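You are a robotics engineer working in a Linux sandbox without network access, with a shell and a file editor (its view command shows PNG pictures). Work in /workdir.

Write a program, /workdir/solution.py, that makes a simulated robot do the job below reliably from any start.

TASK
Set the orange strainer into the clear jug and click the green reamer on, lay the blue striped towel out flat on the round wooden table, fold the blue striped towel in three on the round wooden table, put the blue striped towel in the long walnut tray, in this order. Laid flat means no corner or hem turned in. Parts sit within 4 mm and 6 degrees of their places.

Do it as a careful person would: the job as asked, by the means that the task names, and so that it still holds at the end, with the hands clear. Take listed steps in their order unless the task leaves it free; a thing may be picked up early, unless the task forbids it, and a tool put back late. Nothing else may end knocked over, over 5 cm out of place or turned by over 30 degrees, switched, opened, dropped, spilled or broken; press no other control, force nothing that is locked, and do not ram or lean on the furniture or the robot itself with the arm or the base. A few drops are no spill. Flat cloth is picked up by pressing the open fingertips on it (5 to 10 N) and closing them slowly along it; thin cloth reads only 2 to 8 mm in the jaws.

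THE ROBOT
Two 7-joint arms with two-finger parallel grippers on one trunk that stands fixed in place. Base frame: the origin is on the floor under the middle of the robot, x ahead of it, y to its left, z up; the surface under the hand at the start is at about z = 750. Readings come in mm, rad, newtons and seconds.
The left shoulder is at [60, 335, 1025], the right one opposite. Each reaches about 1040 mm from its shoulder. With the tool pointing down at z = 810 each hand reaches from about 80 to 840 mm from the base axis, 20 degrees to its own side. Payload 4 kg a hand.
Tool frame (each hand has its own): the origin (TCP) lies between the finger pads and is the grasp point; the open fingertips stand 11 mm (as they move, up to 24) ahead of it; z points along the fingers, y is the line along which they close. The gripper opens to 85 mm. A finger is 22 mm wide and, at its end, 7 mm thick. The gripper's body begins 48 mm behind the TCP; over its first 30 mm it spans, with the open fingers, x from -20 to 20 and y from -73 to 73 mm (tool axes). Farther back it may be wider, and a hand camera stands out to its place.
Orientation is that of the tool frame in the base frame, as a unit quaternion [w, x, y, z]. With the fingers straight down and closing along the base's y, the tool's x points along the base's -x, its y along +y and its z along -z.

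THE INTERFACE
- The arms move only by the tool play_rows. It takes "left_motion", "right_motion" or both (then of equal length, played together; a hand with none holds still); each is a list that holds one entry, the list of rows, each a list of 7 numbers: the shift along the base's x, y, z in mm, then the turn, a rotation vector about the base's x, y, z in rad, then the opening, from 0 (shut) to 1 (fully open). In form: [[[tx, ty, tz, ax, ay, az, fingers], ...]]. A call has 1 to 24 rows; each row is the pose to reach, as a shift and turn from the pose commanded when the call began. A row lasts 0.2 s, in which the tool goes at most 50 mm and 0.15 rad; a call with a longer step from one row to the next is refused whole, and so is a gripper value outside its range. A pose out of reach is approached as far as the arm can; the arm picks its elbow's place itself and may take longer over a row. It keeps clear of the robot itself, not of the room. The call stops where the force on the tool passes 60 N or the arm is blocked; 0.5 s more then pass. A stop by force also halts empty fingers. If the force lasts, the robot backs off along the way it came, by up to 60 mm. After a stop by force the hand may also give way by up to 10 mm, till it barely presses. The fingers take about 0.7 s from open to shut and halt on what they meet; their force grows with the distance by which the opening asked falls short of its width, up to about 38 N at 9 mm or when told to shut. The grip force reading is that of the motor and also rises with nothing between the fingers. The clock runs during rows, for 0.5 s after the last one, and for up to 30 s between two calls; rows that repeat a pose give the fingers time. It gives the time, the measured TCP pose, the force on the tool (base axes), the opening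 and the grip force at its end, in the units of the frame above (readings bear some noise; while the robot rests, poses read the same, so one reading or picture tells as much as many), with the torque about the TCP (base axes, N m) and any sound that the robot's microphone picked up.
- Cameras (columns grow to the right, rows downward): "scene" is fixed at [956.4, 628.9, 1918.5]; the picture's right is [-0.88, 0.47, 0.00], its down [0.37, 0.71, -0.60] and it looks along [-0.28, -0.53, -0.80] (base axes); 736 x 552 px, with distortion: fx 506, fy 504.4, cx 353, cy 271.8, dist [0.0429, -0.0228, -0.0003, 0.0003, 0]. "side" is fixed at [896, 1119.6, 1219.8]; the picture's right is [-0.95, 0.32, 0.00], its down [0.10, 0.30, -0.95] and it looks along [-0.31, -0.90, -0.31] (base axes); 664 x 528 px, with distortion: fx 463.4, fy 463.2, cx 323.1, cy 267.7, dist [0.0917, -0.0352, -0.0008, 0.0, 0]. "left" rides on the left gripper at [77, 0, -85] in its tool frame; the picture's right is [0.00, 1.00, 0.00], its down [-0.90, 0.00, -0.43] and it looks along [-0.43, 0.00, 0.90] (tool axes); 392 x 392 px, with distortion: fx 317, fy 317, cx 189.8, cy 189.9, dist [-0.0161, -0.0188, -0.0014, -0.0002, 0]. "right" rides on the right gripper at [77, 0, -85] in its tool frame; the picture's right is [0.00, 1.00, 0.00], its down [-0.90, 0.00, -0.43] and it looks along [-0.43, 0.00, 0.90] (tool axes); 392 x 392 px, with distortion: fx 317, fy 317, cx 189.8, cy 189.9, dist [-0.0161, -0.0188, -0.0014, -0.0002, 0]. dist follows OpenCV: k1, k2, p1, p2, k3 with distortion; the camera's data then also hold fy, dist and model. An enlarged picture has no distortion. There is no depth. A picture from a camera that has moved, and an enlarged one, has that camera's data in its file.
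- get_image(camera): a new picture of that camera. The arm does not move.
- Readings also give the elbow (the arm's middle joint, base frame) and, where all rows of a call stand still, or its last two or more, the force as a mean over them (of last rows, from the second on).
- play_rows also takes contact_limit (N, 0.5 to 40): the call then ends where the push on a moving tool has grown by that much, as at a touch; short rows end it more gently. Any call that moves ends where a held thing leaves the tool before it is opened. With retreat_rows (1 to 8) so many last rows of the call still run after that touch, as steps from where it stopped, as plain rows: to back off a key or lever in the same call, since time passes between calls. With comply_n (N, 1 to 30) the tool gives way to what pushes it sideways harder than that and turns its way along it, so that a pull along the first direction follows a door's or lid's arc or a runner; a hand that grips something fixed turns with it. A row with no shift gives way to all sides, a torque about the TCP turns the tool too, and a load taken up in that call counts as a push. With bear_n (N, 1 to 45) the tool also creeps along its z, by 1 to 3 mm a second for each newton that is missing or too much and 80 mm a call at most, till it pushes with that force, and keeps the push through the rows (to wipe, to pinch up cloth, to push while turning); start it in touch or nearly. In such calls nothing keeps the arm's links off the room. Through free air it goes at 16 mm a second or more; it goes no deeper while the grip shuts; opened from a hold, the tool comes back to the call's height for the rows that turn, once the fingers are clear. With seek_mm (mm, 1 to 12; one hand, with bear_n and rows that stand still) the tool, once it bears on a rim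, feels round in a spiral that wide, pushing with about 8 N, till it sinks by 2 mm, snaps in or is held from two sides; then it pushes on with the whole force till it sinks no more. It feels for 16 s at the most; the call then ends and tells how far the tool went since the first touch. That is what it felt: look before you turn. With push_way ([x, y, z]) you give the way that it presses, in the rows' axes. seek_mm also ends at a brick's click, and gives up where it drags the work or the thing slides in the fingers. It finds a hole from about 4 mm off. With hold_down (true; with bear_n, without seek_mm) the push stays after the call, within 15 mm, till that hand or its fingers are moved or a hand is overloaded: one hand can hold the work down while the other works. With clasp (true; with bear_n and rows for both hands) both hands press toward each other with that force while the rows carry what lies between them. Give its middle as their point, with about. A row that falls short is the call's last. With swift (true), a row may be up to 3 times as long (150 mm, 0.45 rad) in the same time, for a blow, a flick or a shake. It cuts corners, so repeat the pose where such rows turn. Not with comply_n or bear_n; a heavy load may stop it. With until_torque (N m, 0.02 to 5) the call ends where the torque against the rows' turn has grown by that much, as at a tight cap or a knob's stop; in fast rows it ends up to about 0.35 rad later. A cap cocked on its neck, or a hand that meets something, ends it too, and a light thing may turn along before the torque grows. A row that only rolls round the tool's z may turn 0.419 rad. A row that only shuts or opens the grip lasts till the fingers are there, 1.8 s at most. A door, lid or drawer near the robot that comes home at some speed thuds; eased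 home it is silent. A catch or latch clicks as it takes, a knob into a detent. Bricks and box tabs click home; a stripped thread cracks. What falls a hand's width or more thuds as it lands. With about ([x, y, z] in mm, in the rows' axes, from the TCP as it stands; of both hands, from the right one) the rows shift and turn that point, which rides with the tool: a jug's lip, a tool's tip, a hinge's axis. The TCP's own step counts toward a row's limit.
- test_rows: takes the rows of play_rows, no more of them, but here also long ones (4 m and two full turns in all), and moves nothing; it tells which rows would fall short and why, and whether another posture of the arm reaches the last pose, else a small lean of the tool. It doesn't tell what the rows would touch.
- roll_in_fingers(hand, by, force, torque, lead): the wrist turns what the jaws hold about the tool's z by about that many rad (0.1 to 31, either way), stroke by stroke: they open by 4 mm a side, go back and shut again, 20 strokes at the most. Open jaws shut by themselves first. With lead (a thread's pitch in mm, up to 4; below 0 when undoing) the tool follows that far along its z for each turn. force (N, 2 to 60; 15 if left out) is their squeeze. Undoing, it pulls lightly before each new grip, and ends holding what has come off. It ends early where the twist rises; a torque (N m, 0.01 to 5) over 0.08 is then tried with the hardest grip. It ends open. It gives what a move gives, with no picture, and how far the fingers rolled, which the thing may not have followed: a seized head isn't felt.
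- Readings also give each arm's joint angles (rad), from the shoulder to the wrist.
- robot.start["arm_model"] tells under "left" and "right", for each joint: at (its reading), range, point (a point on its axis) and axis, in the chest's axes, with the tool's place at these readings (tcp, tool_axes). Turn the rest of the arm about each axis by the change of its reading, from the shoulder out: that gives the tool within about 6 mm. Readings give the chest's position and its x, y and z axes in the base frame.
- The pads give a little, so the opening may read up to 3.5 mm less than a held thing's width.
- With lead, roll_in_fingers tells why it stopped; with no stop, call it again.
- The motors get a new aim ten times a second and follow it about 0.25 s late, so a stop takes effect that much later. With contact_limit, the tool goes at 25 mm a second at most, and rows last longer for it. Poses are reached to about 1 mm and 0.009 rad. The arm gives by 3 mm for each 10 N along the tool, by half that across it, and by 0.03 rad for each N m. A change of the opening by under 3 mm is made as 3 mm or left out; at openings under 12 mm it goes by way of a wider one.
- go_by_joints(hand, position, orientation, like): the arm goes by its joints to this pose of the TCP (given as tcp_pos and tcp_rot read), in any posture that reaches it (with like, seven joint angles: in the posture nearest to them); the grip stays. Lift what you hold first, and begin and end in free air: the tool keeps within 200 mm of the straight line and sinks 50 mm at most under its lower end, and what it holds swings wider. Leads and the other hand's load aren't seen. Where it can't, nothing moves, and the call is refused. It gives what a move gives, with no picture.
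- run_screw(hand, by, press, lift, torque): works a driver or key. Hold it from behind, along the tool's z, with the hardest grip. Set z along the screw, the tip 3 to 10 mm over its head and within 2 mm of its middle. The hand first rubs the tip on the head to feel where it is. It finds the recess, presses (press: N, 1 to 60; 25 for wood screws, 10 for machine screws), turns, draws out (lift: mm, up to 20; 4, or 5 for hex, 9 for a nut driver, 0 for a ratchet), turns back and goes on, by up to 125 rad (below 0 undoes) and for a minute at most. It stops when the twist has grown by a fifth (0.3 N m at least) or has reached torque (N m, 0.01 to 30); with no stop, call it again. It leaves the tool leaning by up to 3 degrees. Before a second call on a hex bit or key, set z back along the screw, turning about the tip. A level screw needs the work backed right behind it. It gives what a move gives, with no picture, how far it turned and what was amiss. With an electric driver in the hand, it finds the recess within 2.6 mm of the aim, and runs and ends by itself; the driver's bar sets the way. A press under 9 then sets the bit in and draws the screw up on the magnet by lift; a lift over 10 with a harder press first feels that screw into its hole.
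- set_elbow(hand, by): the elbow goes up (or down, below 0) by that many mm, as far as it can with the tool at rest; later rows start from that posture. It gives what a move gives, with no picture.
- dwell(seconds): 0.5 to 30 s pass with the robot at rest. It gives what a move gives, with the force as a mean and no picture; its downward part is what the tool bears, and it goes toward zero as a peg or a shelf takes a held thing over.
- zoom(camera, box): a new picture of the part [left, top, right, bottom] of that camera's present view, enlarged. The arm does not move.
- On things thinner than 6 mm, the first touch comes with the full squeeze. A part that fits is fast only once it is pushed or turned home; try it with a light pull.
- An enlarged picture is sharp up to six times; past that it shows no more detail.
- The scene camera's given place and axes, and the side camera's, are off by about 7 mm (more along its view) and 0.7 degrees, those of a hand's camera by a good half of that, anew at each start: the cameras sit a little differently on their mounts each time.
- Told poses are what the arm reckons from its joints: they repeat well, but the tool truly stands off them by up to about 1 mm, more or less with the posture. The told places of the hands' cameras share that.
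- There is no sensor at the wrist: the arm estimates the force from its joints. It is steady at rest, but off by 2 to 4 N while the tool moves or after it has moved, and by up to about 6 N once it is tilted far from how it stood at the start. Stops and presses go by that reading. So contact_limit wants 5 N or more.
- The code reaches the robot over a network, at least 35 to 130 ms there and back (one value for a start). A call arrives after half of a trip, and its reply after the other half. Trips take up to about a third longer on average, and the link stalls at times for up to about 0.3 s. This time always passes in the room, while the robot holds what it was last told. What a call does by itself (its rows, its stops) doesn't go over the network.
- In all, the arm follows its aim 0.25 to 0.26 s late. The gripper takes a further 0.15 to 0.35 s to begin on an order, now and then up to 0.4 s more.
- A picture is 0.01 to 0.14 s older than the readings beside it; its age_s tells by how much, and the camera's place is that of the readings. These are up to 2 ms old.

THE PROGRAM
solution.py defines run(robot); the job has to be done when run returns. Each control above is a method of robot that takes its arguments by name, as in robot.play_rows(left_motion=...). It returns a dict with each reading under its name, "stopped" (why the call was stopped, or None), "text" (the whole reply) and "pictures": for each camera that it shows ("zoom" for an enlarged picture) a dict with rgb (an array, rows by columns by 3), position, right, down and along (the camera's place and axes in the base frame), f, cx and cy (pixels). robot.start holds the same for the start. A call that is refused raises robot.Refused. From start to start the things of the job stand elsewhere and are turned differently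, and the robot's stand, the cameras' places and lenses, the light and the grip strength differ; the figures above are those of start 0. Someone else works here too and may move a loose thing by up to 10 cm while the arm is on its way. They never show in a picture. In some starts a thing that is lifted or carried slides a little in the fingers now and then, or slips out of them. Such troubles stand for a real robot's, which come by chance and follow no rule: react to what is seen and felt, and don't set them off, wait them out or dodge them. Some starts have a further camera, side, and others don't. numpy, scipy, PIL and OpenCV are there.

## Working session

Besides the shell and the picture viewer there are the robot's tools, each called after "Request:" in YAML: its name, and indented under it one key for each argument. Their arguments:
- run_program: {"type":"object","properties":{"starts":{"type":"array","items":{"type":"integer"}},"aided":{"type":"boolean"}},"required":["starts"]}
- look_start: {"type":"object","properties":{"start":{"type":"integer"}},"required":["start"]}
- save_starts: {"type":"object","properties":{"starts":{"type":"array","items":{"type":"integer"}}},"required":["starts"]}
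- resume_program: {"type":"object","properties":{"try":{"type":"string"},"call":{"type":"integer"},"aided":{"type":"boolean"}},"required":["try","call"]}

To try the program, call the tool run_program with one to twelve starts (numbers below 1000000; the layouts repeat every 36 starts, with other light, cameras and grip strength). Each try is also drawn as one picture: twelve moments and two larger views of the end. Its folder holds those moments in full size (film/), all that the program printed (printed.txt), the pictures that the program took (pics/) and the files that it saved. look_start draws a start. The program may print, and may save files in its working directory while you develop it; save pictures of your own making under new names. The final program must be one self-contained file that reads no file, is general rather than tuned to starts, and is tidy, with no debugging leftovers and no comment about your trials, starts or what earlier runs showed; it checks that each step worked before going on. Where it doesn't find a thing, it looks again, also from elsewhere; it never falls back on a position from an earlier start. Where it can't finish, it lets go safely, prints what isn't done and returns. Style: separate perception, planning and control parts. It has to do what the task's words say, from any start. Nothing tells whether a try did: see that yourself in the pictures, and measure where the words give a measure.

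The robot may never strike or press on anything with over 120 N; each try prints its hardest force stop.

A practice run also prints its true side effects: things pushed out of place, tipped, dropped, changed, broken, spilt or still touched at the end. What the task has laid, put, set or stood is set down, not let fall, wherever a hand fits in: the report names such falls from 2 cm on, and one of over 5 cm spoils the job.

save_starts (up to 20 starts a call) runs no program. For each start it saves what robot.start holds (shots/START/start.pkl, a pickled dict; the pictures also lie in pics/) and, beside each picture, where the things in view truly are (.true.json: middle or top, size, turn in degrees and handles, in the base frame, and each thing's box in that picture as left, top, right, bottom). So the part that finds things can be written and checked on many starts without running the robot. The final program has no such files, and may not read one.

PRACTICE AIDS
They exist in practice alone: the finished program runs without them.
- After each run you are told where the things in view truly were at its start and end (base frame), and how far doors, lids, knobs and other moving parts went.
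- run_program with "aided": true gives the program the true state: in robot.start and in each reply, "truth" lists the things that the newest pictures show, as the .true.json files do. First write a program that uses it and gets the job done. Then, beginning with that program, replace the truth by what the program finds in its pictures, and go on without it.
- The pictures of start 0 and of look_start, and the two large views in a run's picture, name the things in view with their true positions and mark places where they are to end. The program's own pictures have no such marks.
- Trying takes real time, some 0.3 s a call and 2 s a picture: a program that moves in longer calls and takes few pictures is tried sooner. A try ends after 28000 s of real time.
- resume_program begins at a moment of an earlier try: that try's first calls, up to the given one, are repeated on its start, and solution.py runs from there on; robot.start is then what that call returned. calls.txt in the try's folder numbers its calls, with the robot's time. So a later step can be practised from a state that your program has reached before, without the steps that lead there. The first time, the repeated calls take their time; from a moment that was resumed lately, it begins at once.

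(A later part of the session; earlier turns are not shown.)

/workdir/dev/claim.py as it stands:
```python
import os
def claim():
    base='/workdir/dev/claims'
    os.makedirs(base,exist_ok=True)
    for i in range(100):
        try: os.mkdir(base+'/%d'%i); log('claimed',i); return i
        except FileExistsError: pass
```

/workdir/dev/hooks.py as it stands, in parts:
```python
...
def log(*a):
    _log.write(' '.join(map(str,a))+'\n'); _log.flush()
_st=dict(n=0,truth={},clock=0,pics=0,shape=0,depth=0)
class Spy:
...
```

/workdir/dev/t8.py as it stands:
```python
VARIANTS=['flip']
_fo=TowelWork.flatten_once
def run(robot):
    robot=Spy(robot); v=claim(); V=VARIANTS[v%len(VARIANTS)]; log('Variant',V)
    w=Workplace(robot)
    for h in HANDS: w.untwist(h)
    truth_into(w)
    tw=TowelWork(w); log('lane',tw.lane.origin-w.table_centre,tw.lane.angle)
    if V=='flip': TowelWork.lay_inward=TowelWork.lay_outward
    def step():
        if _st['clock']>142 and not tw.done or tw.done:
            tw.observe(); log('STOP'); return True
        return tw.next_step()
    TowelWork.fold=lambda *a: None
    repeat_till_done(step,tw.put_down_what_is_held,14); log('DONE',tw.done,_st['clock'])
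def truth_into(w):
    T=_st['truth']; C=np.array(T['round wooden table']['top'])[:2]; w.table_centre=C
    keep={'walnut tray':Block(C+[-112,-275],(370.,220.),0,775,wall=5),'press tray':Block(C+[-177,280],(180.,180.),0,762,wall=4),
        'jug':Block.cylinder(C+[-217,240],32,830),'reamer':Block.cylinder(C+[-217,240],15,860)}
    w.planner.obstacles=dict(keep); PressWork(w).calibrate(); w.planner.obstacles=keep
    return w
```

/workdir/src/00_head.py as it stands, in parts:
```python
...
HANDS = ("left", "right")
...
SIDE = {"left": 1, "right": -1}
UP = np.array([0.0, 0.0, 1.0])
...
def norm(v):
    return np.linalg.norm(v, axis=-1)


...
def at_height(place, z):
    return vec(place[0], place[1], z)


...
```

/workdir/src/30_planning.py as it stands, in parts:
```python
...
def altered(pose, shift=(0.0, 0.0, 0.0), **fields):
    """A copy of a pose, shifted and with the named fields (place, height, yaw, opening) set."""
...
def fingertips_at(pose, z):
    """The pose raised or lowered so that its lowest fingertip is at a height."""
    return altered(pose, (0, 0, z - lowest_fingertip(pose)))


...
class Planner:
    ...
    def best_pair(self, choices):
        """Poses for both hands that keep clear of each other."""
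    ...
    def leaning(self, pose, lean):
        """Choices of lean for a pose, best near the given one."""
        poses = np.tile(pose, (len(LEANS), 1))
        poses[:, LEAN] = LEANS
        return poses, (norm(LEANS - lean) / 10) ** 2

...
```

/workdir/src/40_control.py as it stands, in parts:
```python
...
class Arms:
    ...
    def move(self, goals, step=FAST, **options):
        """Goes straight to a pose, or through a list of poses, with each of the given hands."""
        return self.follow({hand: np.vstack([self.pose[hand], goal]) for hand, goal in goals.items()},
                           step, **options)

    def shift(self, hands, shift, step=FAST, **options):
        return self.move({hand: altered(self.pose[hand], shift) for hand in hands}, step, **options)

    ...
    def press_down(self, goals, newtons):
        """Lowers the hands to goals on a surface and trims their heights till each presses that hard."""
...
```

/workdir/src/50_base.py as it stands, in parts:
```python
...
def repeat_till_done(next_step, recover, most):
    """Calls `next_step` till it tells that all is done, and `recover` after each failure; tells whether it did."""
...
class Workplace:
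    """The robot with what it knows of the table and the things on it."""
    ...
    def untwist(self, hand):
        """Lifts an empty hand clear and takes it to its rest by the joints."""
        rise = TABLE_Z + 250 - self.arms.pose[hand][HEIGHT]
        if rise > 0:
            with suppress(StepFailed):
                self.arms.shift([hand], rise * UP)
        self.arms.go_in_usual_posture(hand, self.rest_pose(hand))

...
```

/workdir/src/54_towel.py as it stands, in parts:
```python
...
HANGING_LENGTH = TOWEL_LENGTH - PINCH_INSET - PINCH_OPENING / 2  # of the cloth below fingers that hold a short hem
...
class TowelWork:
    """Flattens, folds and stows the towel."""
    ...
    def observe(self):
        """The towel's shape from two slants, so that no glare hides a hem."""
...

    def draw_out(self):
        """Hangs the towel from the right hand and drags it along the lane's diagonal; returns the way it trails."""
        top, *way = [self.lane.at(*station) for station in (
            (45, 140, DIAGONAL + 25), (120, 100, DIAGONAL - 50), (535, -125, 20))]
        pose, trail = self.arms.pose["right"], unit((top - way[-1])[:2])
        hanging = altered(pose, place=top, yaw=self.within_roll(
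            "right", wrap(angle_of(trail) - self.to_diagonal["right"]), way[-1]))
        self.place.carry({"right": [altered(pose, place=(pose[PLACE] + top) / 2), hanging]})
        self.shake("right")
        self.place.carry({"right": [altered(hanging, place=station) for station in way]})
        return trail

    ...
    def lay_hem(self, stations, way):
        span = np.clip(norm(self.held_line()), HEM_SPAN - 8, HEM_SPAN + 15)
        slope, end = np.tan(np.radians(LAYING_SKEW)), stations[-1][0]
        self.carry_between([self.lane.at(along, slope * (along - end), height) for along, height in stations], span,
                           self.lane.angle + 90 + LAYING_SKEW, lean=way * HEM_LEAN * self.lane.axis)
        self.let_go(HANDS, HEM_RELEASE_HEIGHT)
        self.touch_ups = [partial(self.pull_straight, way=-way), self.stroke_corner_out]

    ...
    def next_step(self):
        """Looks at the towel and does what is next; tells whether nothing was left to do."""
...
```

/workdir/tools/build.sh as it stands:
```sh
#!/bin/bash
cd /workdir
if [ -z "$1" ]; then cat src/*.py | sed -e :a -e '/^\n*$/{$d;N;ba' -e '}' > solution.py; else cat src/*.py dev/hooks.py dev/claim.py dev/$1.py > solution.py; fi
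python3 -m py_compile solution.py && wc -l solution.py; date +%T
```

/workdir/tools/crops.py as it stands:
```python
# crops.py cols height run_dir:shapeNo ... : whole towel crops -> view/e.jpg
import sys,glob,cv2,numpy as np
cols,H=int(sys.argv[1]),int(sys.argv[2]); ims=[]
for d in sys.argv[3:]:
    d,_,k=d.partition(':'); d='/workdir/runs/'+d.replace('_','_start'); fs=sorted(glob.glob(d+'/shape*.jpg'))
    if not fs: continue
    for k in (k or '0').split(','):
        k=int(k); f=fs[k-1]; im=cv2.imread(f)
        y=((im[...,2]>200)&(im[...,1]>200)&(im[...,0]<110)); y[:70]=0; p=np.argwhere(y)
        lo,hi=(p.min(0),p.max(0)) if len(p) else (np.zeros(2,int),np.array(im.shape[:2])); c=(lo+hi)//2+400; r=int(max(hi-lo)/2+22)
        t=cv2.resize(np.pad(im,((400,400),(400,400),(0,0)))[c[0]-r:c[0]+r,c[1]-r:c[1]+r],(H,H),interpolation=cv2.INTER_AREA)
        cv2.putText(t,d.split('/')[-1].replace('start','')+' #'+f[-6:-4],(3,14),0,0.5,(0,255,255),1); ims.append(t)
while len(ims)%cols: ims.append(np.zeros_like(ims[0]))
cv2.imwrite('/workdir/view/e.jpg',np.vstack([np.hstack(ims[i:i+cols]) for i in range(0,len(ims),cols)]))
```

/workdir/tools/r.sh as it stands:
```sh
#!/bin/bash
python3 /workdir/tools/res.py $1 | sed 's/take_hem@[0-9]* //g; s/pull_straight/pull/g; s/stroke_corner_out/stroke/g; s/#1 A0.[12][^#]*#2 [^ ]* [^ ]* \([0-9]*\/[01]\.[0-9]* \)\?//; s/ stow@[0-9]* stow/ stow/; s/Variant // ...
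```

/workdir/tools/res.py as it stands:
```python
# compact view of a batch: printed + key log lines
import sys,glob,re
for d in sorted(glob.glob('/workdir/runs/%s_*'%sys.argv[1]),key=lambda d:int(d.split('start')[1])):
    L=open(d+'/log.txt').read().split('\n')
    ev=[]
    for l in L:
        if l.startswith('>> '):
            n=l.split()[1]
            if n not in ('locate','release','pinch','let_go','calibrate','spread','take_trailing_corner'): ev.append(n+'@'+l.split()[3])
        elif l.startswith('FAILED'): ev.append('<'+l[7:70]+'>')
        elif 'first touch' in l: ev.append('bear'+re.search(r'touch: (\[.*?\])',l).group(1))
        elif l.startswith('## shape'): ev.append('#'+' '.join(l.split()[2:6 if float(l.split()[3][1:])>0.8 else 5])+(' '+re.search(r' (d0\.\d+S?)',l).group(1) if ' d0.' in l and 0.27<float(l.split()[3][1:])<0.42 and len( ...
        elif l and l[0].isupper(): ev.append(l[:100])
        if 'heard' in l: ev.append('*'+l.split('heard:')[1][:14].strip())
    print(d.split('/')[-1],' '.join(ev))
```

Request:
run_program:
  starts: [0,1,2,3,4,7,12,13,16,24,29,35]
  aided: true

```text
start 0: the program ran to its end; ended at 326 s after 129 calls; force stops 0; side effects: none; picture: runs/071_start0/film.png
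truly, at the start (base frame, mm): press jug middle [566.0, -41.0, 784.0], turned -90.0 degrees; press strainer middle [651.0, -41.0, 767.0], turned -90.0 degrees; reamer middle [606.0, 44.0, 776.0], turned -90.0 degrees; blue striped towel middle [536.0, -268.0, 770.0], its own corners [[426.0, -225.0, 756.0], [435.0, -333.0, 753.0], [564.0, -295.0, 780.0], [633.0, -205.0, 751.0]], 24% lying open; round wooden table top [783.0, -281.0, 750.0], turned -90.0 degrees; long walnut tray inside top [671.0, -556.0, 755.0], turned -90.0 degrees; press tray middle [606.0, -1.0, 756.0], turned -90.0 degrees
truly, at the end (base frame, mm): press jug middle [566.0, -41.0, 784.0], turned -90.0 degrees; press strainer middle [651.0, -41.0, 767.0], turned -90.0 degrees; reamer middle [606.0, 44.0, 776.0], turned -90.0 degrees; blue striped towel middle [679.0, -557.0, 759.0], its own corners [[836.0, -624.0, 758.0], [547.0, -637.0, 767.0], [533.0, -483.0, 756.0], [827.0, -504.0, 757.0]], 35% lying open; round wooden table top [783.0, -281.0, 750.0], turned -90.0 degrees; long walnut tray inside top [671.0, -556.0, 755.0], turned -90.0 degrees; long walnut tray middle [671.0, -556.0, 762.0], turned -90.0 degrees

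start 1: the program ran to its end; ended at 761 s after 313 calls; force stops 0; side effects: none; picture: runs/071_start1/film.png
truly, at the start (base frame, mm): press jug middle [516.0, 59.0, 784.0], turned -90.0 degrees; press strainer middle [601.0, 59.0, 767.0], turned -90.0 degrees; reamer middle [556.0, 144.0, 776.0], turned -90.0 degrees; blue striped towel middle [486.0, -168.0, 770.0], its own corners [[376.0, -125.0, 756.0], [385.0, -233.0, 753.0], [514.0, -195.0, 780.0], [583.0, -105.0, 751.0]], 24% lying open; round wooden table top [733.0, -181.0, 750.0], turned -90.0 degrees; long walnut tray inside top [621.0, -456.0, 755.0], turned -90.0 degrees; press tray middle [556.0, 99.0, 756.0], turned -90.0 degrees; long walnut tray middle [621.0, -456.0, 762.0], turned -90.0 degrees
truly, at the end (base frame, mm): press jug middle [516.0, 59.0, 784.0], turned -90.0 degrees; press strainer middle [601.0, 59.0, 767.0], turned -90.0 degrees; reamer middle [556.0, 144.0, 776.0], turned -90.0 degrees; blue striped towel middle [632.0, -453.0, 759.0], its own corners [[497.0, -530.0, 757.0], [766.0, -527.0, 758.0], [778.0, -395.0, 756.0], [485.0, -388.0, 756.0]], 34% lying open; round wooden table top [733.0, -181.0, 750.0], turned -90.0 degrees; long walnut tray inside top [621.0, -456.0, 755.0], turned -90.0 degrees; long walnut tray middle [621.0, -456.0, 762.0], turned -90.0 degrees; press tray middle [556.0, 99.0, 756.0], turned -90.0 degrees
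Trying anew: the towel is not in view
Trying anew: the other end of the short hem was not found

start 2: the program ran to its end; ended at 509 s after 206 calls; force stops 0; side effects: none; picture: runs/071_start2/film.png
truly, at the start (base frame, mm): press jug middle [616.0, -41.0, 784.0], turned -90.0 degrees; press strainer middle [701.0, -41.0, 767.0], turned -90.0 degrees; reamer middle [656.0, 44.0, 776.0], turned -90.0 degrees; blue striped towel middle [586.0, -268.0, 770.0], its own corners [[476.0, -225.0, 756.0], [485.0, -333.0, 753.0], [614.0, -295.0, 780.0], [683.0, -205.0, 751.0]], 24% lying open; round wooden table top [833.0, -281.0, 750.0], turned -90.0 degrees; long walnut tray inside top [721.0, -556.0, 755.0], turned -90.0 degrees; press tray middle [656.0, -1.0, 756.0], turned -90.0 degrees
truly, at the end (base frame, mm): press jug middle [616.0, -41.0, 784.0], turned -90.0 degrees; press strainer middle [701.0, -41.0, 767.0], turned -90.0 degrees; reamer middle [656.0, 44.0, 776.0], turned -90.0 degrees; blue striped towel middle [484.0, -268.0, 754.0], its own corners [[551.0, -122.0, 780.0], [567.0, -406.0, 755.0], [411.0, -415.0, 751.0], [413.0, -123.0, 751.0]], 36% lying open; round wooden table top [833.0, -281.0, 750.0], turned -90.0 degrees; long walnut tray inside top [721.0, -556.0, 755.0], turned -90.0 degrees

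start 3: the program ran to its end; ended at 327 s after 129 calls; force stops 0; side effects: none; picture: runs/071_start3/film.png
truly, at the start (base frame, mm): press jug middle [616.0, -91.0, 784.0], turned -90.0 degrees; press strainer middle [701.0, -91.0, 767.0], turned -90.0 degrees; reamer middle [656.0, -6.0, 776.0], turned -90.0 degrees; blue striped towel middle [586.0, -318.0, 770.0], its own corners [[476.0, -275.0, 756.0], [485.0, -383.0, 753.0], [614.0, -345.0, 780.0], [683.0, -255.0, 751.0]], 24% lying open; round wooden table top [833.0, -331.0, 750.0], turned -90.0 degrees; long walnut tray inside top [721.0, -606.0, 755.0], turned -90.0 degrees; press tray middle [656.0, -51.0, 756.0], turned -90.0 degrees
truly, at the end (base frame, mm): press jug middle [616.0, -91.0, 784.0], turned -90.0 degrees; press strainer middle [701.0, -91.0, 767.0], turned -90.0 degrees; reamer middle [656.0, -6.0, 776.0], turned -90.0 degrees; blue striped towel middle [724.0, -605.0, 758.0], its own corners [[884.0, -660.0, 756.0], [590.0, -682.0, 763.0], [566.0, -543.0, 760.0], [861.0, -535.0, 757.0]], 35% lying open; round wooden table top [833.0, -331.0, 750.0], turned -90.0 degrees; long walnut tray inside top [721.0, -608.0, 755.0], turned -90.0 degrees; long walnut tray middle [721.0, -608.0, 762.0], turned -90.0 degrees

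start 4: the program ran to its end; ended at 283 s after 113 calls; force stops 0; side effects: none; picture: runs/071_start4/film.png
truly, at the start (base frame, mm): press jug middle [666.0, 9.0, 784.0], turned -90.0 degrees; press strainer middle [751.0, 9.0, 767.0], turned -90.0 degrees; reamer middle [706.0, 94.0, 776.0], turned -90.0 degrees; blue striped towel middle [636.0, -218.0, 770.0], its own corners [[526.0, -175.0, 756.0], [535.0, -283.0, 753.0], [664.0, -245.0, 780.0], [733.0, -155.0, 751.0]], 24% lying open; round wooden table top [883.0, -231.0, 750.0], turned -90.0 degrees; long walnut tray inside top [771.0, -506.0, 755.0], turned -90.0 degrees; press tray middle [706.0, 49.0, 756.0], turned -90.0 degrees
truly, at the end (base frame, mm): press jug middle [666.0, 9.0, 784.0], turned -90.0 degrees; press strainer middle [751.0, 9.0, 767.0], turned -90.0 degrees; reamer middle [706.0, 94.0, 776.0], turned -90.0 degrees; blue striped towel middle [775.0, -503.0, 762.0], its own corners [[859.0, -581.0, 796.0], [645.0, -571.0, 781.0], [639.0, -452.0, 756.0], [907.0, -430.0, 756.0]], 32% lying open; round wooden table top [883.0, -231.0, 750.0], turned -90.0 degrees; long walnut tray inside top [771.0, -506.0, 755.0], turned -90.0 degrees; long walnut tray middle [771.0, -506.0, 762.0], turned -90.0 degrees

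start 7: the program ran to its end; ended at 490 s after 204 calls; force stops 0; side effects: none; picture: runs/071_start7/film.png
truly, at the start (base frame, mm): press jug middle [566.0, 9.0, 784.0], turned -90.0 degrees; press strainer middle [651.0, 9.0, 767.0], turned -90.0 degrees; reamer middle [606.0, 94.0, 776.0], turned -90.0 degrees; blue striped towel middle [536.0, -218.0, 770.0], its own corners [[426.0, -175.0, 756.0], [435.0, -283.0, 753.0], [564.0, -245.0, 780.0], [633.0, -155.0, 751.0]], 24% lying open; round wooden table top [783.0, -231.0, 750.0], turned -90.0 degrees; long walnut tray inside top [671.0, -506.0, 755.0], turned -90.0 degrees; press tray middle [606.0, 49.0, 756.0], turned -90.0 degrees
truly, at the end (base frame, mm): press jug middle [566.0, 9.0, 784.0], turned -90.0 degrees; press strainer middle [651.0, 9.0, 767.0], turned -90.0 degrees; reamer middle [606.0, 94.0, 776.0], turned -90.0 degrees; blue striped towel middle [593.0, -220.0, 751.0], its own corners [[800.0, -59.0, 751.0], [806.0, -338.0, 764.0], [381.0, -380.0, 752.0], [368.0, -88.0, 751.0]], 100% lying open; round wooden table top [783.0, -231.0, 750.0], turned -90.0 degrees; long walnut tray inside top [671.0, -506.0, 755.0], turned -90.0 degrees

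start 12: the program ran to its end; ended at 779 s after 308 calls; force stops 0; side effects: none; picture: runs/071_start12/film.png
truly, at the start (base frame, mm): press jug middle [616.0, -141.0, 784.0], turned -90.0 degrees; press strainer middle [701.0, -141.0, 767.0], turned -90.0 degrees; reamer middle [656.0, -56.0, 776.0], turned -90.0 degrees; blue striped towel middle [586.0, -368.0, 770.0], its own corners [[476.0, -325.0, 756.0], [485.0, -433.0, 753.0], [614.0, -395.0, 780.0], [683.0, -305.0, 751.0]], 24% lying open; round wooden table top [833.0, -381.0, 750.0], turned -90.0 degrees; long walnut tray inside top [721.0, -656.0, 755.0], turned -90.0 degrees; press tray middle [656.0, -101.0, 756.0], turned -90.0 degrees
truly, at the end (base frame, mm): press jug middle [616.0, -141.0, 784.0], turned -90.0 degrees; press strainer middle [701.0, -141.0, 767.0], turned -90.0 degrees; reamer middle [656.0, -56.0, 776.0], turned -90.0 degrees; blue striped towel middle [590.0, -354.0, 752.0], its own corners [[818.0, -483.0, 751.0], [795.0, -193.0, 751.0], [380.0, -224.0, 751.0], [385.0, -502.0, 763.0]], 96% lying open; round wooden table top [833.0, -381.0, 750.0], turned -90.0 degrees; long walnut tray inside top [720.0, -659.0, 755.0], turned -89.0 degrees; checked napkin middle [348.0, 536.0, 619.0], its own corners [[449.0, 600.0, 601.0], [445.0, 515.0, 601.0], [367.0, 398.0, 601.0], [273.0, 579.0, 605.0]], 29% lying open
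Trying anew: the towel has not come open

start 13: the program ran to its end; ended at 686 s after 274 calls; force stops 0; side effects: none; picture: runs/071_start13/film.png
truly, at the start (base frame, mm): press jug middle [666.0, 9.0, 784.0], turned -90.0 degrees; press strainer middle [751.0, 9.0, 767.0], turned -90.0 degrees; reamer middle [706.0, 94.0, 776.0], turned -90.0 degrees; blue striped towel middle [636.0, -218.0, 770.0], its own corners [[526.0, -175.0, 756.0], [535.0, -283.0, 753.0], [664.0, -245.0, 780.0], [733.0, -155.0, 751.0]], 24% lying open; round wooden table top [883.0, -231.0, 750.0], turned -90.0 degrees; long walnut tray inside top [771.0, -506.0, 755.0], turned -90.0 degrees
truly, at the end (base frame, mm): press jug middle [666.0, 9.0, 784.0], turned -90.0 degrees; press strainer middle [751.0, 9.0, 767.0], turned -90.0 degrees; reamer middle [706.0, 94.0, 776.0], turned -90.0 degrees; blue striped towel middle [779.0, -508.0, 760.0], its own corners [[932.0, -555.0, 768.0], [655.0, -568.0, 782.0], [613.0, -471.0, 756.0], [910.0, -448.0, 756.0]], 36% lying open; round wooden table top [883.0, -231.0, 750.0], turned -90.0 degrees; long walnut tray inside top [771.0, -506.0, 755.0], turned -90.0 degrees; long walnut tray middle [771.0, -506.0, 762.0], turned -90.0 degrees
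Trying anew: the towel has not come open

start 16: the program ran to its end; ended at 959 s after 372 calls; force stops 0; side effects: none; picture: runs/071_start16/film.png
truly, at the start (base frame, mm): press jug middle [616.0, -141.0, 784.0], turned -90.0 degrees; press strainer middle [701.0, -141.0, 767.0], turned -90.0 degrees; reamer middle [656.0, -56.0, 776.0], turned -90.0 degrees; blue striped towel middle [586.0, -368.0, 770.0], its own corners [[476.0, -325.0, 756.0], [485.0, -433.0, 753.0], [614.0, -395.0, 780.0], [683.0, -305.0, 751.0]], 24% lying open; round wooden table top [833.0, -381.0, 750.0], turned -90.0 degrees; long walnut tray inside top [721.0, -656.0, 755.0], turned -90.0 degrees; press tray middle [656.0, -101.0, 756.0], turned -90.0 degrees
truly, at the end (base frame, mm): press jug middle [616.0, -141.0, 784.0], turned -90.0 degrees; press strainer middle [701.0, -141.0, 767.0], turned -90.0 degrees; reamer middle [656.0, -56.0, 776.0], turned -90.0 degrees; blue striped towel middle [682.0, -391.0, 753.0], its own corners [[472.0, -545.0, 764.0], [480.0, -275.0, 751.0], [897.0, -261.0, 751.0], [892.0, -505.0, 758.0]], 94% lying open; round wooden table top [833.0, -381.0, 750.0], turned -90.0 degrees; long walnut tray inside top [721.0, -656.0, 755.0], turned -90.0 degrees; checked napkin middle [348.0, 536.0, 619.0], its own corners [[449.0, 600.0, 601.0], [445.0, 515.0, 601.0], [367.0, 398.0, 601.0], [273.0, 579.0, 605.0]], 29% lying open
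Trying anew: the towel has not come open
Trying anew: the left hand finds no way to [ 625. -501.  755.]
Trying anew: the other end of the short hem was not found
Trying anew: the other end of the short hem was not found

start 24: the program ran to its end; ended at 776 s after 308 calls; force stops 0; side effects: none; picture: runs/071_start24/film.png
truly, at the start (base frame, mm): press jug middle [666.0, 59.0, 784.0], turned -90.0 degrees; press strainer middle [751.0, 59.0, 767.0], turned -90.0 degrees; reamer middle [706.0, 144.0, 776.0], turned -90.0 degrees; blue striped towel middle [636.0, -168.0, 770.0], its own corners [[526.0, -125.0, 756.0], [535.0, -233.0, 753.0], [664.0, -195.0, 780.0], [733.0, -105.0, 751.0]], 24% lying open; round wooden table top [883.0, -181.0, 750.0], turned -90.0 degrees; long walnut tray inside top [771.0, -456.0, 755.0], turned -90.0 degrees; press tray middle [706.0, 99.0, 756.0], turned -90.0 degrees
truly, at the end (base frame, mm): press jug middle [666.0, 59.0, 784.0], turned -90.0 degrees; press strainer middle [751.0, 59.0, 767.0], turned -90.0 degrees; reamer middle [706.0, 144.0, 776.0], turned -90.0 degrees; blue striped towel middle [847.0, -272.0, 763.0], its own corners [[729.0, -294.0, 756.0], [919.0, -209.0, 751.0], [827.0, -174.0, 751.0], [682.0, -171.0, 751.0]], 30% lying open; round wooden table top [883.0, -181.0, 750.0], turned -90.0 degrees; long walnut tray inside top [771.0, -456.0, 755.0], turned -90.0 degrees
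Trying anew: the towel is not in view
Trying anew: the towel has not come open
Trying anew: the towel is not in view

start 29: the program ran to its end; ended at 316 s after 129 calls; force stops 0; side effects: none; picture: runs/071_start29/film.png
truly, at the start (base frame, mm): press jug middle [516.0, 9.0, 784.0], turned -90.0 degrees; press strainer middle [601.0, 9.0, 767.0], turned -90.0 degrees; reamer middle [556.0, 94.0, 776.0], turned -90.0 degrees; blue striped towel middle [486.0, -218.0, 770.0], its own corners [[376.0, -175.0, 756.0], [385.0, -283.0, 753.0], [514.0, -245.0, 780.0], [583.0, -155.0, 751.0]], 24% lying open; round wooden table top [733.0, -231.0, 750.0], turned -90.0 degrees; long walnut tray inside top [621.0, -506.0, 755.0], turned -90.0 degrees; press tray middle [556.0, 49.0, 756.0], turned -90.0 degrees; long walnut tray middle [621.0, -506.0, 762.0], turned -90.0 degrees
truly, at the end (base frame, mm): press jug middle [516.0, 9.0, 784.0], turned -90.0 degrees; press strainer middle [601.0, 9.0, 767.0], turned -90.0 degrees; reamer middle [556.0, 94.0, 776.0], turned -90.0 degrees; blue striped towel middle [637.0, -504.0, 759.0], its own corners [[788.0, -582.0, 756.0], [514.0, -548.0, 782.0], [479.0, -434.0, 759.0], [774.0, -429.0, 756.0]], 36% lying open; round wooden table top [733.0, -231.0, 750.0], turned -90.0 degrees; long walnut tray inside top [621.0, -506.0, 755.0], turned -90.0 degrees; long walnut tray middle [621.0, -506.0, 762.0], turned -90.0 degrees

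start 35: the program ran to its end; ended at 791 s after 316 calls; force stops 0; side effects: none; picture: runs/071_start35/film.png
truly, at the start (base frame, mm): press jug middle [616.0, -141.0, 784.0], turned -90.0 degrees; press strainer middle [701.0, -141.0, 767.0], turned -90.0 degrees; reamer middle [656.0, -56.0, 776.0], turned -90.0 degrees; blue striped towel middle [586.0, -368.0, 770.0], its own corners [[476.0, -325.0, 756.0], [485.0, -433.0, 753.0], [614.0, -395.0, 780.0], [683.0, -305.0, 751.0]], 24% lying open; round wooden table top [833.0, -381.0, 750.0], turned -90.0 degrees; long walnut tray inside top [721.0, -656.0, 755.0], turned -90.0 degrees; press tray middle [656.0, -101.0, 756.0], turned -90.0 degrees
truly, at the end (base frame, mm): press jug middle [616.0, -141.0, 784.0], turned -90.0 degrees; press strainer middle [701.0, -141.0, 767.0], turned -90.0 degrees; reamer middle [656.0, -56.0, 776.0], turned -90.0 degrees; blue striped towel middle [633.0, -392.0, 752.0], its own corners [[419.0, -550.0, 755.0], [413.0, -268.0, 761.0], [848.0, -239.0, 752.0], [844.0, -503.0, 774.0]], 98% lying open; round wooden table top [833.0, -381.0, 750.0], turned -90.0 degrees; long walnut tray inside top [721.0, -656.0, 755.0], turned -90.0 degrees; checked napkin middle [348.0, 536.0, 619.0], its own corners [[449.0, 600.0, 601.0], [445.0, 515.0, 601.0], [367.0, 398.0, 601.0], [273.0, 579.0, 605.0]], 29% lying open
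```

```bash
cd /workdir; tools/r.sh 071 1500 | sed 's/ q[0-9]*x[0-9]*\// \//g; s/@[0-9]*//g; s/draw_out/dr/g; s/lay_//g; s/ A0\./ ./g'
```

```text
071_start0 flip outward #3 .896 417x297 /8/69 766/0.93 inward #4 .867 400x298 /4/78 768/0.90 outward #5 .969 446x298 /7/71 S289,437,291,434 764/0.99 fold #6 .332 157x312 d0.000 767/0.35 stow #7 .329 159x312 d0.000 776/0.35 DONE 3 326.4
071_start1 redo inward #3 .972 450x299 /7/62 S289,435,291,440 761/0.99 fold #4 .354 163x304 d0.000 769/0.37 stow #5 .324 157x300 d0.000 785/0.35 dr <the towel is not in view> #6 .280 184x291 d0.000 783/0.30 #7 .286 184x291 d0.000 783/0.30 dr #8 .159 218x135 789/0.42 dr #9 .139 204x118 786/0.38 dr #10 .136 217x116 784/0.38 doubled find_other_end #11 .223 254x185 790/0.55 <the other end of the short hem was not found> #12 .512 476x239 779/0.58 #13 .554 498x245 779/0.58 dr #14 .156 240x152 783/0.43 dr #15 .178 247x164 782/0.45 dr #16 .166 236x152 782/0.43 doubled find_other_end #17 .209 225x195 789/0.52 outward #18 .925 440x297 /11/67 S274,416,290,430 779/0.94 pull #19 .966 448x296 /8/76 S285,437,289,439 762/0.98 #20 .965 450x296 /8/69 S285,437,289,439 762/0.98 fold #21 .340 158x306 d0.000 773/0.36 stow #22 .318 156x296 d0.000 778/0.34 DONE 3 761.2
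071_start2 flip outward #3 .876 411x300 /9/76 780/0.88 inward #4 .904 417x301 /9/65 S286,380,287,368 767/0.92 pull #5 .905 419x299 /6/69 S286,385,287,370 766/0.92 stroke outward #6 .946 442x300 /27/48 S274,424,291,412 767/0.96 pull #7 .973 449x301 /20/38 S279,433,292,437 761/0.99 #8 .969 449x301 /24/52 S279,433,292,437 761/0.99 stroke #9 .968 448x302 /18/0 S285,433,294,429 766/0.98 #10 .963 448x302 /22/47 S285,433,294,429 766/0.98 outward #11 .957 442x301 /21/43 S276,432,295,421 767/0.97 pull #12 .982 449x301 /14/52 S278,440,296,438 762/0.99 stroke #13 .974 447x302 /14/0 S281,442,295,430 764/1.00 #14 .967 447x301 /16/47 S281,442,295,430 764/1.00 outward #15 .960 441x300 /9/54 S282,436,295,420 766/0.98 pull #16 .986 448x302 /7/57 S284,443,297,435 761/0.99 fold #17 .345 159x308 d0.000 780/0.36 STOP DONE 1 508.6
071_start3 flip outward #3 .849 410x301 /10/76 780/0.84 inward #4 .863 399x300 /12/78 777/0.88 outward #5 .977 448x300 /6/74 S294,438,289,435 762/0.99 fold #6 .333 155x313 d0.000 768/0.36 stow #7 .337 157x319 d0.000 775/0.35 DONE 3 326.4
071_start4 flip outward #3 .914 421x300 /6/73 S282,376,292,388 771/0.92 inward #4 .985 451x301 /13/64 S286,434,290,429 763/0.99 fold #5 .332 160x302 d0.000 768/0.35 stow #6 .309 158x288 d0.005 796/0.32 DONE 3 282.4
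071_start7 flip outward #3 .903 420x298 /6/72 S287,384,291,384 763/0.92 inward #4 .885 418x298 /8/73 775/0.91 pull #5 .889 418x298 /14/58 773/0.91 stroke outward #6 .932 441x300 /22/53 S270,396,291,430 784/0.93 pull #7 .947 448x298 /35/53 S276,413,292,439 778/0.96 #8 .942 449x295 /20/57 S276,413,292,439 778/0.96 stroke #9 .945 447x300 /28/41 S282,416,294,435 779/0.95 #10 .938 447x296 /20/58 S282,416,294,435 779/0.95 inward #11 .834 387x299 /14/60 779/0.86 outward #12 .882 406x304 /7/70 767/0.90 pull #13 .884 408x303 /9/0 766/0.90 #14 .883 410x303 /11/56 766/0.90 stroke inward #15 .962 445x301 /18/67 S275,415,289,425 766/0.98 pull #16 .977 448x300 /16/60 S275,427,292,436 764/1.00 stroke #17 .980 448x302 /15/57 S279,427,292,432 764/1.00 STOP DONE 0 489.7
071_start12 redo inward #3 .969 446x298 /11/70 S290,430,293,438 769/0.98 fold #4 .323 154x308 d0.000 779/0.35 stow #5 .334 162x306 d0.000 774/0.35 dr #6 .075 106x163 789/0.32 dr #7 .091 120x164 785/0.33 dr #8 .090 123x166 785/0.34 <the towel has not come open> #9 .309 176x352 d0.897 784/0.35 #10 .331 176x386 d0.949 784/0.35 dr #11 .127 122x235 782/0.30 dr #12 .129 244x121 784/0.31 dr #13 .137 124x254 791/0.29 doubled find_other_end #14 .121 257x143 798/0.44 outward #15 .775 422x297 780/0.79 inward #16 .962 445x300 /11/53 S288,435,281,429 764/0.98 pull #17 .967 451x298 /8/54 S288,441,282,432 762/0.98 stroke #18 .970 447x300 /9/44 S288,439,285,431 762/0.99 inward #19 .947 440x301 /29/62 S289,430,270,405 765/0.96 pull #20 .967 450x297 /7/53 S289,441,283,433 761/0.99 stroke #21 .974 448x300 /8/48 S289,438,286,434 762/1.00 inward #22 .943 442x298 /17/53 S290,416,278,433 767/0.96 STOP DONE 0 778.9
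071_start13 redo inward #3 .965 446x301 /11/53 S286,428,293,434 772/0.98 pull #4 .971 451x299 /7/63 S287,440,290,440 761/0.99 fold #5 .311 146x309 d0.007S 776/0.33 dr #6 .033 34x190 805/0.28 dr #7 .040 212x33 800/0.29 dr #8 .040 215x33 795/0.29 <the towel has not come open> #9 .293 359x173 d0.901 796/0.30 #10 .291 361x173 d0.912 796/0.30 dr #11 .218 268x170 793/0.47 doubled find_other_end #12 .182 258x174 803/0.50 outward #13 .834 411x300 /35/55 785/0.85 outward #14 .927 429x303 /26/59 S265,417,291,407 771/0.94 pull #15 .977 450x301 /23/53 S272,437,291,429 767/0.99 #16 .974 451x301 /26/65 S272,437,291,429 767/0.99 #17 .976 451x300 /25/56 S272,437,291,429 767/0.99 stroke #18 .969 449x303 /11/49 S284,442,291,425 766/0.99 #19 .962 450x302 /13/62 S284,442,291,425 766/0.99 fold #20 .323 158x304 d0.000 774/0.34 stow #21 .337 161x328 d0.008 783/0.36 DONE 3 685.5
071_start16 redo inward #3 .985 449x300 /8/73 S291,430,293,436 768/0.97 fold #4 .334 151x312 d0.001 782/0.35 stow #5 .326 155x301 d0.000 776/0.36 dr #6 .083 169x106 798/0.31 dr #7 .073 191x82 796/0.26 dr #8 .090 217x81 790/0.30 <the towel has not come open> #9 .287 335x174 d0.834 790/0.30 #10 .291 349x175 d0.754 790/0.30 dr #11 .275 260x220 d0.864 799/0.56 doubled find_other_end #12 .155 307x159 799/0.54 <the left hand finds no way to [ 625. -501.  755.]> #13 .505 459x224 780/0.54 #14 .533 480x238 780/0.54 dr #15 .233 260x159 791/0.44 dr #16 .269 250x187 790/0.46 dr #17 .288 236x214 791/0.48 doubled find_other_end #18 .108 210x130 798/0.49 <the other end of the short hem was not found> #19 .463 444x213 783/0.51 #20 .502 485x209 783/0.51 dr #21 .169 259x127 797/0.36 doubled find_other_end #22 .196 248x155 807/0.52 <the other end of the short hem was not found> #23 .493 450x226 780/0.54 #24 .529 482x230 780/0.54 dr #25 .150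 216x130 796/0.34 dr #26 .170 266x125 792/0.40 dr #27 .185 269x130 786/0.40 doubled find_other_end #28 .215 253x167 791/0.54 outward #29 .935 451x297 /19/52 S270,417,244,421 765/0.94 STOP DONE 0 958.4
071_start24 redo inward #3 .945 438x298 /13/68 S283,431,292,433 763/0.98 pull #4 .959 446x296 /7/68 S288,440,291,443 760/0.99 fold #5 .327 155x307 d0.000 768/0.35 stow #6 .341 159x326 d0.000 776/0.36 dr <the towel is not in view> #7 .316 161x307 d0.020 780/0.36 #8 .342 161x322 d0.000 780/0.36 dr #9 .069 102x141 795/0.28 dr #10 .074 142x106 796/0.29 dr #11 .073 106x146 796/0.30 <the towel has not come open> #12 .282 353x153 d0.688 796/0.31 #13 .290 368x151 d0.622 796/0.31 dr #14 .155 201x158 792/0.42 doubled find_other_end #15 .157 180x288 795/0.54 outward #16 .884 426x295 /10/55 780/0.90 pull #17 .950 447x296 /8/59 S288,445,292,439 760/0.98 fold #18 .323 155x308 d0.000 769/0.36 stow #19 .367 210x340 d0.020 786/0.39 dr <the towel is not in view> #20 .277 172x310 d0.551 791/0.30 #21 .274 167x329 d0.633 791/0.30 STOP DONE 0 775.9
071_start29 flip outward #3 .846 393x304 /6/76 780/0.86 inward #4 .979 451x300 /15/60 S277,424,291,433 778/0.99 pull #5 .982 452x300 /16/56 S276,428,290,440 771/1.00 stroke #6 .989 452x301 /13/64 S282,428,290,441 771/1.00 fold #7 .352 162x306 d0.004 774/0.36 stow #8 .347 158x320 d0.000 782/0.36 DONE 3 315.4
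071_start35 redo inward #3 .972 450x298 /18/57 S287,429,261,420 772/0.99 pull #4 .973 451x298 /20/60 S289,433,259,418 771/0.99 stroke #5 .977 450x301 /19/56 S288,432,266,419 771/0.99 outward #6 .937 446x301 /22/0 S293,425,263,423 769/0.95 #7 .940 446x300 /20/60 S293,425,263,423 769/0.95 pull #8 .945 451x299 /31/0 S294,442,272,434 768/0.98 #9 .960 454x300 /15/53 S294,442,272,434 768/0.98 stroke #10 .957 450x300 /30/0 S295,441,288,440 765/0.99 #11 .971 452x301 /17/62 S295,441,288,440 765/0.99 outward #12 .965 446x300 /22/40 S296,439,269,436 766/0.98 pull #13 .982 450x301 /16/0 S296,443,280,439 765/1.00 stroke #14 .983 451x301 /15/0 S296,441,282,439 765/1.00 outward #15 .897 416x300 /22/47 772/0.90 outward #16 .851 399x301 /21/53 771/0.87 dr #17 .130 220x122 794/0.32 dr #18 .123 217x118 792/0.33 dr #19 .154 228x142 790/0.35 doubled find_other_end #20 .203 254x155 797/0.47 outward #21 .921 452x294 /21/62 S272,422,267,409 772/0.93 pull #22 .948 454x296 /25/0 S282,433,270,425 771/0.96 #23 .948 454x296 /15/45 S282,433,270,425 771/0.96 stroke #24 .954 451x297 /24/0 S282,436,271,423 771/0.97 #25 .959 451x298 /14/47 S282,436,271,423 771/0.97 outward #26 .940 443x303 
```

```bash
cd /workdir; python3 tools/crops.py 6 260 071_0:3,4,5,7 071_4:4,6 071_2:6,7,12,16 071_7:6,7 071_35:3,5,6,9,13,15 071_13:4,5,15,19,21 071_24:19
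```

```text
(no output)
```

View /workdir/view/e.jpg

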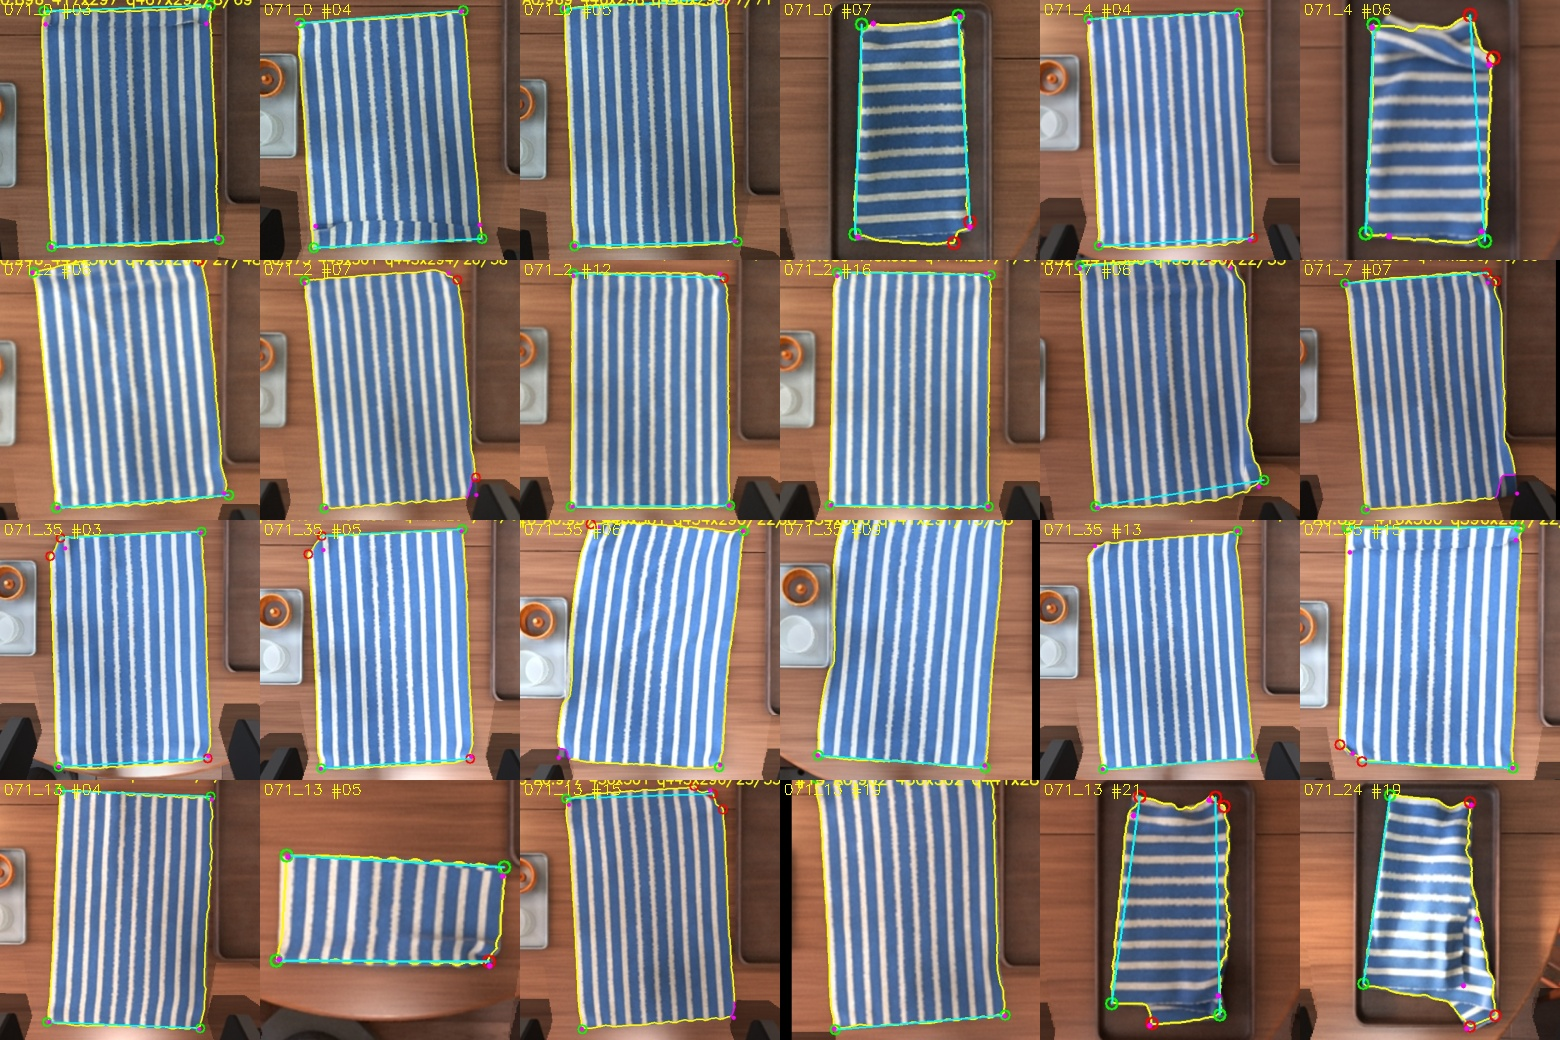

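```bash
cd /workdir; sed -n '/## shape 3/,/## shape 4/p' runs/071_start0/log.txt | cut -c1-330; cat runs/071_start0/calls.txt | sed -n 1,5p
```

```text
## shape 3 A0.896 417x297 q407x292/8/69 h[295, 294] d0.000 cut 0 [([422, -442], 1, 1), ([830, -427], -1, 1), ([820, -136], 1, 1), ([409, -151], -1, 1)] T[[798, -140, 766], [799, -421, 753], [425, -442, 751], [409, -150, 753]] S281,374,292,389 top766 open0.93
>> take_hem call 51 t131
>> pinch call 51 t131
     52  137.7 n23 | l [ 431.  -171.4  801.1] F[-1.  -0.5 -0.8] w45.6 g0 s-6 J58,56 | r [ 441.6 -418.9  801.4] F[-0.5 -0.7 -1.6] w45.1 g0 s0 J-12,33
     53  140.4 n9 | l [ 431.2 -171.8  772.9] F[-0.9 -1.4  2.6] w45.6 g0 s-6 J57,58 | r [ 442.1 -418.8  772.7] F[-1.4 -0.4  0.6] w45.1 g0 s0 J-12,36 stopped in row 9 (right hand): CONTACT
     54  141.2 n1 | l [ 431.  -171.8  772.8] F[-0.8 -0.5  3.9] w45.6 g0 s-6 J57,58 | r [ 442.3 -418.7  772.5] F[-1.6 -0.5  6.1] w45.1 g1 s0 J-12,36
     55  143.5 n1 | l [ 432.3 -172.8  775.4] F[-0.7 -2.   6.5] w12.5 g1 s-6 J57,58 | r [ 444.7 -417.8  775.1] F[0.6 1.9 9.1] w12.5 g2 s0 J-11,36
     56  144.3 n1 | l [ 431.8 -172.9  775.4] F[-0.6 -2.7  3.2] w12.0 g1 s-6 J57,58 | r [ 443.  -418.1  775.1] F[1.9 1.6 2.6] w12.5 g1 s0 J-12,36
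     57  149.9 n1 | l [ 430.6 -173.   775.4] F[-0.7 -3.1  3.8] w3.5 g5 s-6 J57,58 | r [ 441.7 -418.   775.2] F[-0.7  0.1  3.9] w2.4 g38 s0 J-11,36
     58  151.0 n3 | l [ 431.2 -172.   798.4] F[-0.4 -1.7 -0.3] w3.2 g4 s-6 J57,56 | r [ 441.9 -418.3  797.9] F[-0.6  0.1 -1.2] w2.4 g38 s1 J-11,33
>> lay_inward call 58 t151
     59  156.4 n17 | l [ 715.8 -125.8 1156. ] F[-2.2 -2.5 -1.1] w2.4 g38 s-10 J41,44 | r [ 729.9 -383.9 1159.1] F[-0.9  1.4 -2. ] w2.4 g38 s4 J-3,34
     60  160.5 n16 | l [ 600.1 -130.9  989.2] F[-1.2 -2.  -0.9] w2.4 g37 s-7 J44,50 | r [ 614.8 -385.8  989.6] F[ 0.7  2.5 -2.1] w2.4 g38 s4 J-2,36
     61  164.3 n16 | l [ 377.1 -145.6  805.4] F[ 0.1 -4.7 -0.1] w2.4 g38 s5 J42,74 | r [ 388.2 -395.7  805.9] F[2.1 2.8 1.9] w1.9 g38 s7 J-1,52
>> let_go call 61 t164
     62  165.5 n3 | l [ 376.9 -145.2  780.6] F[-0.9 -5.8  1.7] w2.4 g38 s5 J42,76 | r [ 388.1 -395.8  780.8] F[1.6 3.4 1.4] w1.9 g37 s7 J-2,55
     63  167.1 n5 | l [ 377.9 -145.2  796.1] F[-1.2 -2.8 -0.8] w62.4 g0 s5 J42,74 | r [ 388.2 -396.2  795.6] F[ 1.5 -0.2 -0.3] w62.1 g0 s6 J-2,53
     64  168.4 n3 | l [ 399.9 -144.7  847.9] F[-0.6 -3.2  0.6] w62.4 g0 s6 J41,75 | r [ 410.9 -396.2  847.4] F[ 0.5 -0.3 -0.1] w62.1 g0 s7 J-1,50
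     65  172.8 n13 | l [429.2 107.8 977.5] F[-1.  -2.8  1.1] w72.3 g0 s-8 J46,21 | r [ 451.  -342.4 1054.5] F[-1.  -0.8 -2.1] w73.3 g0 s0 J-0,12
     66  176.0 n13 | l [ 489.3  445.5 1023.4] F[-0.5 -1.  -1.8] w85.1 g0 s-17 J12,22 | r [ 514.3 -269.8 1199.2] F[ 0.2 -0.3 -2.2] w84.0 g0 s-1 J3,2
     68  177.9 n6 | r [ 334.2 -243.9 1172.7] F[ 0.5 -0.2 -1.2] w84.0 g0 s40 J-1,-31
## shape 4 A0.867 400x298 q395x292/4/78 h[299, 291] d0.000 cut 0 [([371, -413], 1, 1), ([772, -380], -1, 1), ([749, -94], 1, 1), ([355, -118], -1, 1)] T[[749, -90, 752], [770, -377, 760], [396, -410, 756], [394, -122, 768]] S287,375,288,356 top768 open0.90
1 7.4 s go_by_joints
2 14.6 s go_by_joints
3 18.3 s play_rows
4 18.3 s get_image
5 22.3 s play_rows
```

```bash
cd /workdir; cat > dev/t11.py <<'E'
VARIANTS=[('a',0,4.5,0),('b',35,4.5,0),('c',10,0,3)]
def run(robot):
    robot=Spy(robot); v=claim(); V=VARIANTS[v%len(VARIANTS)]; log('Variant',V[0])
    w=Workplace(robot)
    for h in HANDS: w.untwist(h)
    truth_into(w)
    tw=TowelWork(w); log('lane',tw.lane.origin-w.table_centre,tw.lane.angle); arms=w.arms; ax=tw.lane.axis
    def first():
        del tw.lay_inward
        hang=HANGING_LENGTH; end=hang+22
        tw.lay_hem([(10, hang + 45), (-35, hang + 25), (35, hang - 25), (245, 175), (end - 40, 50), (end, 38)], 1)
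        mid=tw.let_go_at; half=(arms.pose['left']-arms.pose['right'])[:2]/2; half=half*(1-V[1]/norm(half))
        back,ahead=(20,50) if V[3] else (75,40)
        ends=w.planner.best_pair({h:w.planner.leaning(altered(arms.pose[h],place=at_height(mid+SIDE[h]*half+ahead*ax,765),opening=0.0),55*ax) for h in HANDS})
        log('ends',*ends.values())
        low={h:fingertips_at(altered(p,-(back+ahead)*ax),750+(V[2] or 5)) for h,p in ends.items()}
        arms.move({h:altered(p,45*UP) for h,p in low.items()},20,rest=2)
        if V[3]: arms.press_down(low,V[3])
        else: arms.move(low,10)
        arms.shift(HANDS,(back+ahead)*ax,12); arms.shift(HANDS,40*UP,20)
        tw.touch_ups=[partial(tw.pull_straight,way=1)]
    tw.lay_inward=first
    def step():
        if _st['clock']>150 and not tw.done or tw.done:
            tw.observe(); log('STOP'); return True
        return tw.next_step()
    TowelWork.fold=lambda *a: None
    TowelWork.open_from_heap=TowelWork.lay_outward_=lambda *a: None
    repeat_till_done(step,tw.put_down_what_is_held,5); log('DONE',tw.done,_st['clock'])
E
sed -n '/^def truth_into/,$p' dev/t8.py >> dev/t11.py; rm -rf dev/claims; tools/build.sh t11;  sed -n '/## shape 6/,/## shape 8/p' runs/071_start24/log.txt | cut -c1-200 | head -22
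```

```text
2092 solution.py
03:19:22
## shape 6 A0.341 159x326 q138x304/35/73 h[307, 301] d0.000 cut 0 [([630, -525], -1, 0), ([930, -530], 1, 1), ([948, -396], -1, 1), ([650, -375], 1, 0), ([618, -420], 1, 0)] T[[910, -390, 756], [616, 
>> pinch call 101 t256
    102  262.1 n19 | r [ 605.1 -445.2 1073.7] F[-0.1  1.1  0.6] w68.0 g0 s7 J-7,36
    103  266.5 n19 | r [ 645.  -429.3  805.6] F[-2.   2.1  2.2] w46.0 g0 s19 J3,53
    104  269.0 n9 | r [ 647.1 -430.   778.9] F[-0.2  1.2 10.7] w47.2 g2 s19 J3,55
    105  270.8 n1 | r [ 649.  -431.1  782.4] F[ 1.8 -1.4 13. ] w14.0 g2 s19 J3,55
    106  271.6 n1 | r [ 648.2 -430.4  782.6] F[2.3 0.1 7.5] w13.6 g1 s19 J3,55
    107  277.2 n1 | r [ 646.9 -429.5  782.8] F[1.8 1.4 8.7] w5.6 g5 s19 J3,55
    108  278.5 n3 | r [ 645.4 -428.8  802.3] F[-2.4  1.   1.7] w4.8 g3 s19 J3,53
>> draw_out call 108 t278
    109  284.4 n23 | r [ 548.1 -181.4 1142.7] F[-2.   0.6 -0.2] w3.2 g29 s6 J16,26
    110  289.4 n22 | r [ 482.6  -35.  1336.5] F[1.1 0.2 0.8] w3.2 g29 s-7 J35,18
    111  293.5 n12 | r [ 482.5  -36.1 1336.7] F[0.2 0.1 1.7] w3.2 g28 s-7 J35,18
    112  297.1 n13 | r [ 717.9 -159.5 1083.1] F[-1.7 -0.7  0.6] w3.2 g28 s-8 J11,38
    113  300.5 n13 | r [ 966.7 -298.5  787.8] F[0.8 1.2 3.1] w3.2 g29 s-12 J-2,77
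    114  304.7 n16 | l [577.  -73.5 941.8] F[ 1.2  0.7 -2.4] w82.8 g0 s-13 J49,39
    116  306.7 n5 | l [535.5 -41.  931.8] F[ 2.   0.6 -2.8] w82.8 g0 s-5 J47,28
FAILED the towel is not in view
>> put_down_what_is_held call 117 t307
    118  307.9 n1 | l [535.6 -41.1 930.3] F[ 3.1  0.9 -2.8] w82.8 g0 s-5 J46,28
    119  312.2 n17 | l [ 486.6  445.6 1023.2] F[ 1.7  0.  -2. ] w82.8 g0 s-17 J13,22
>> let_go call 119 t312
```

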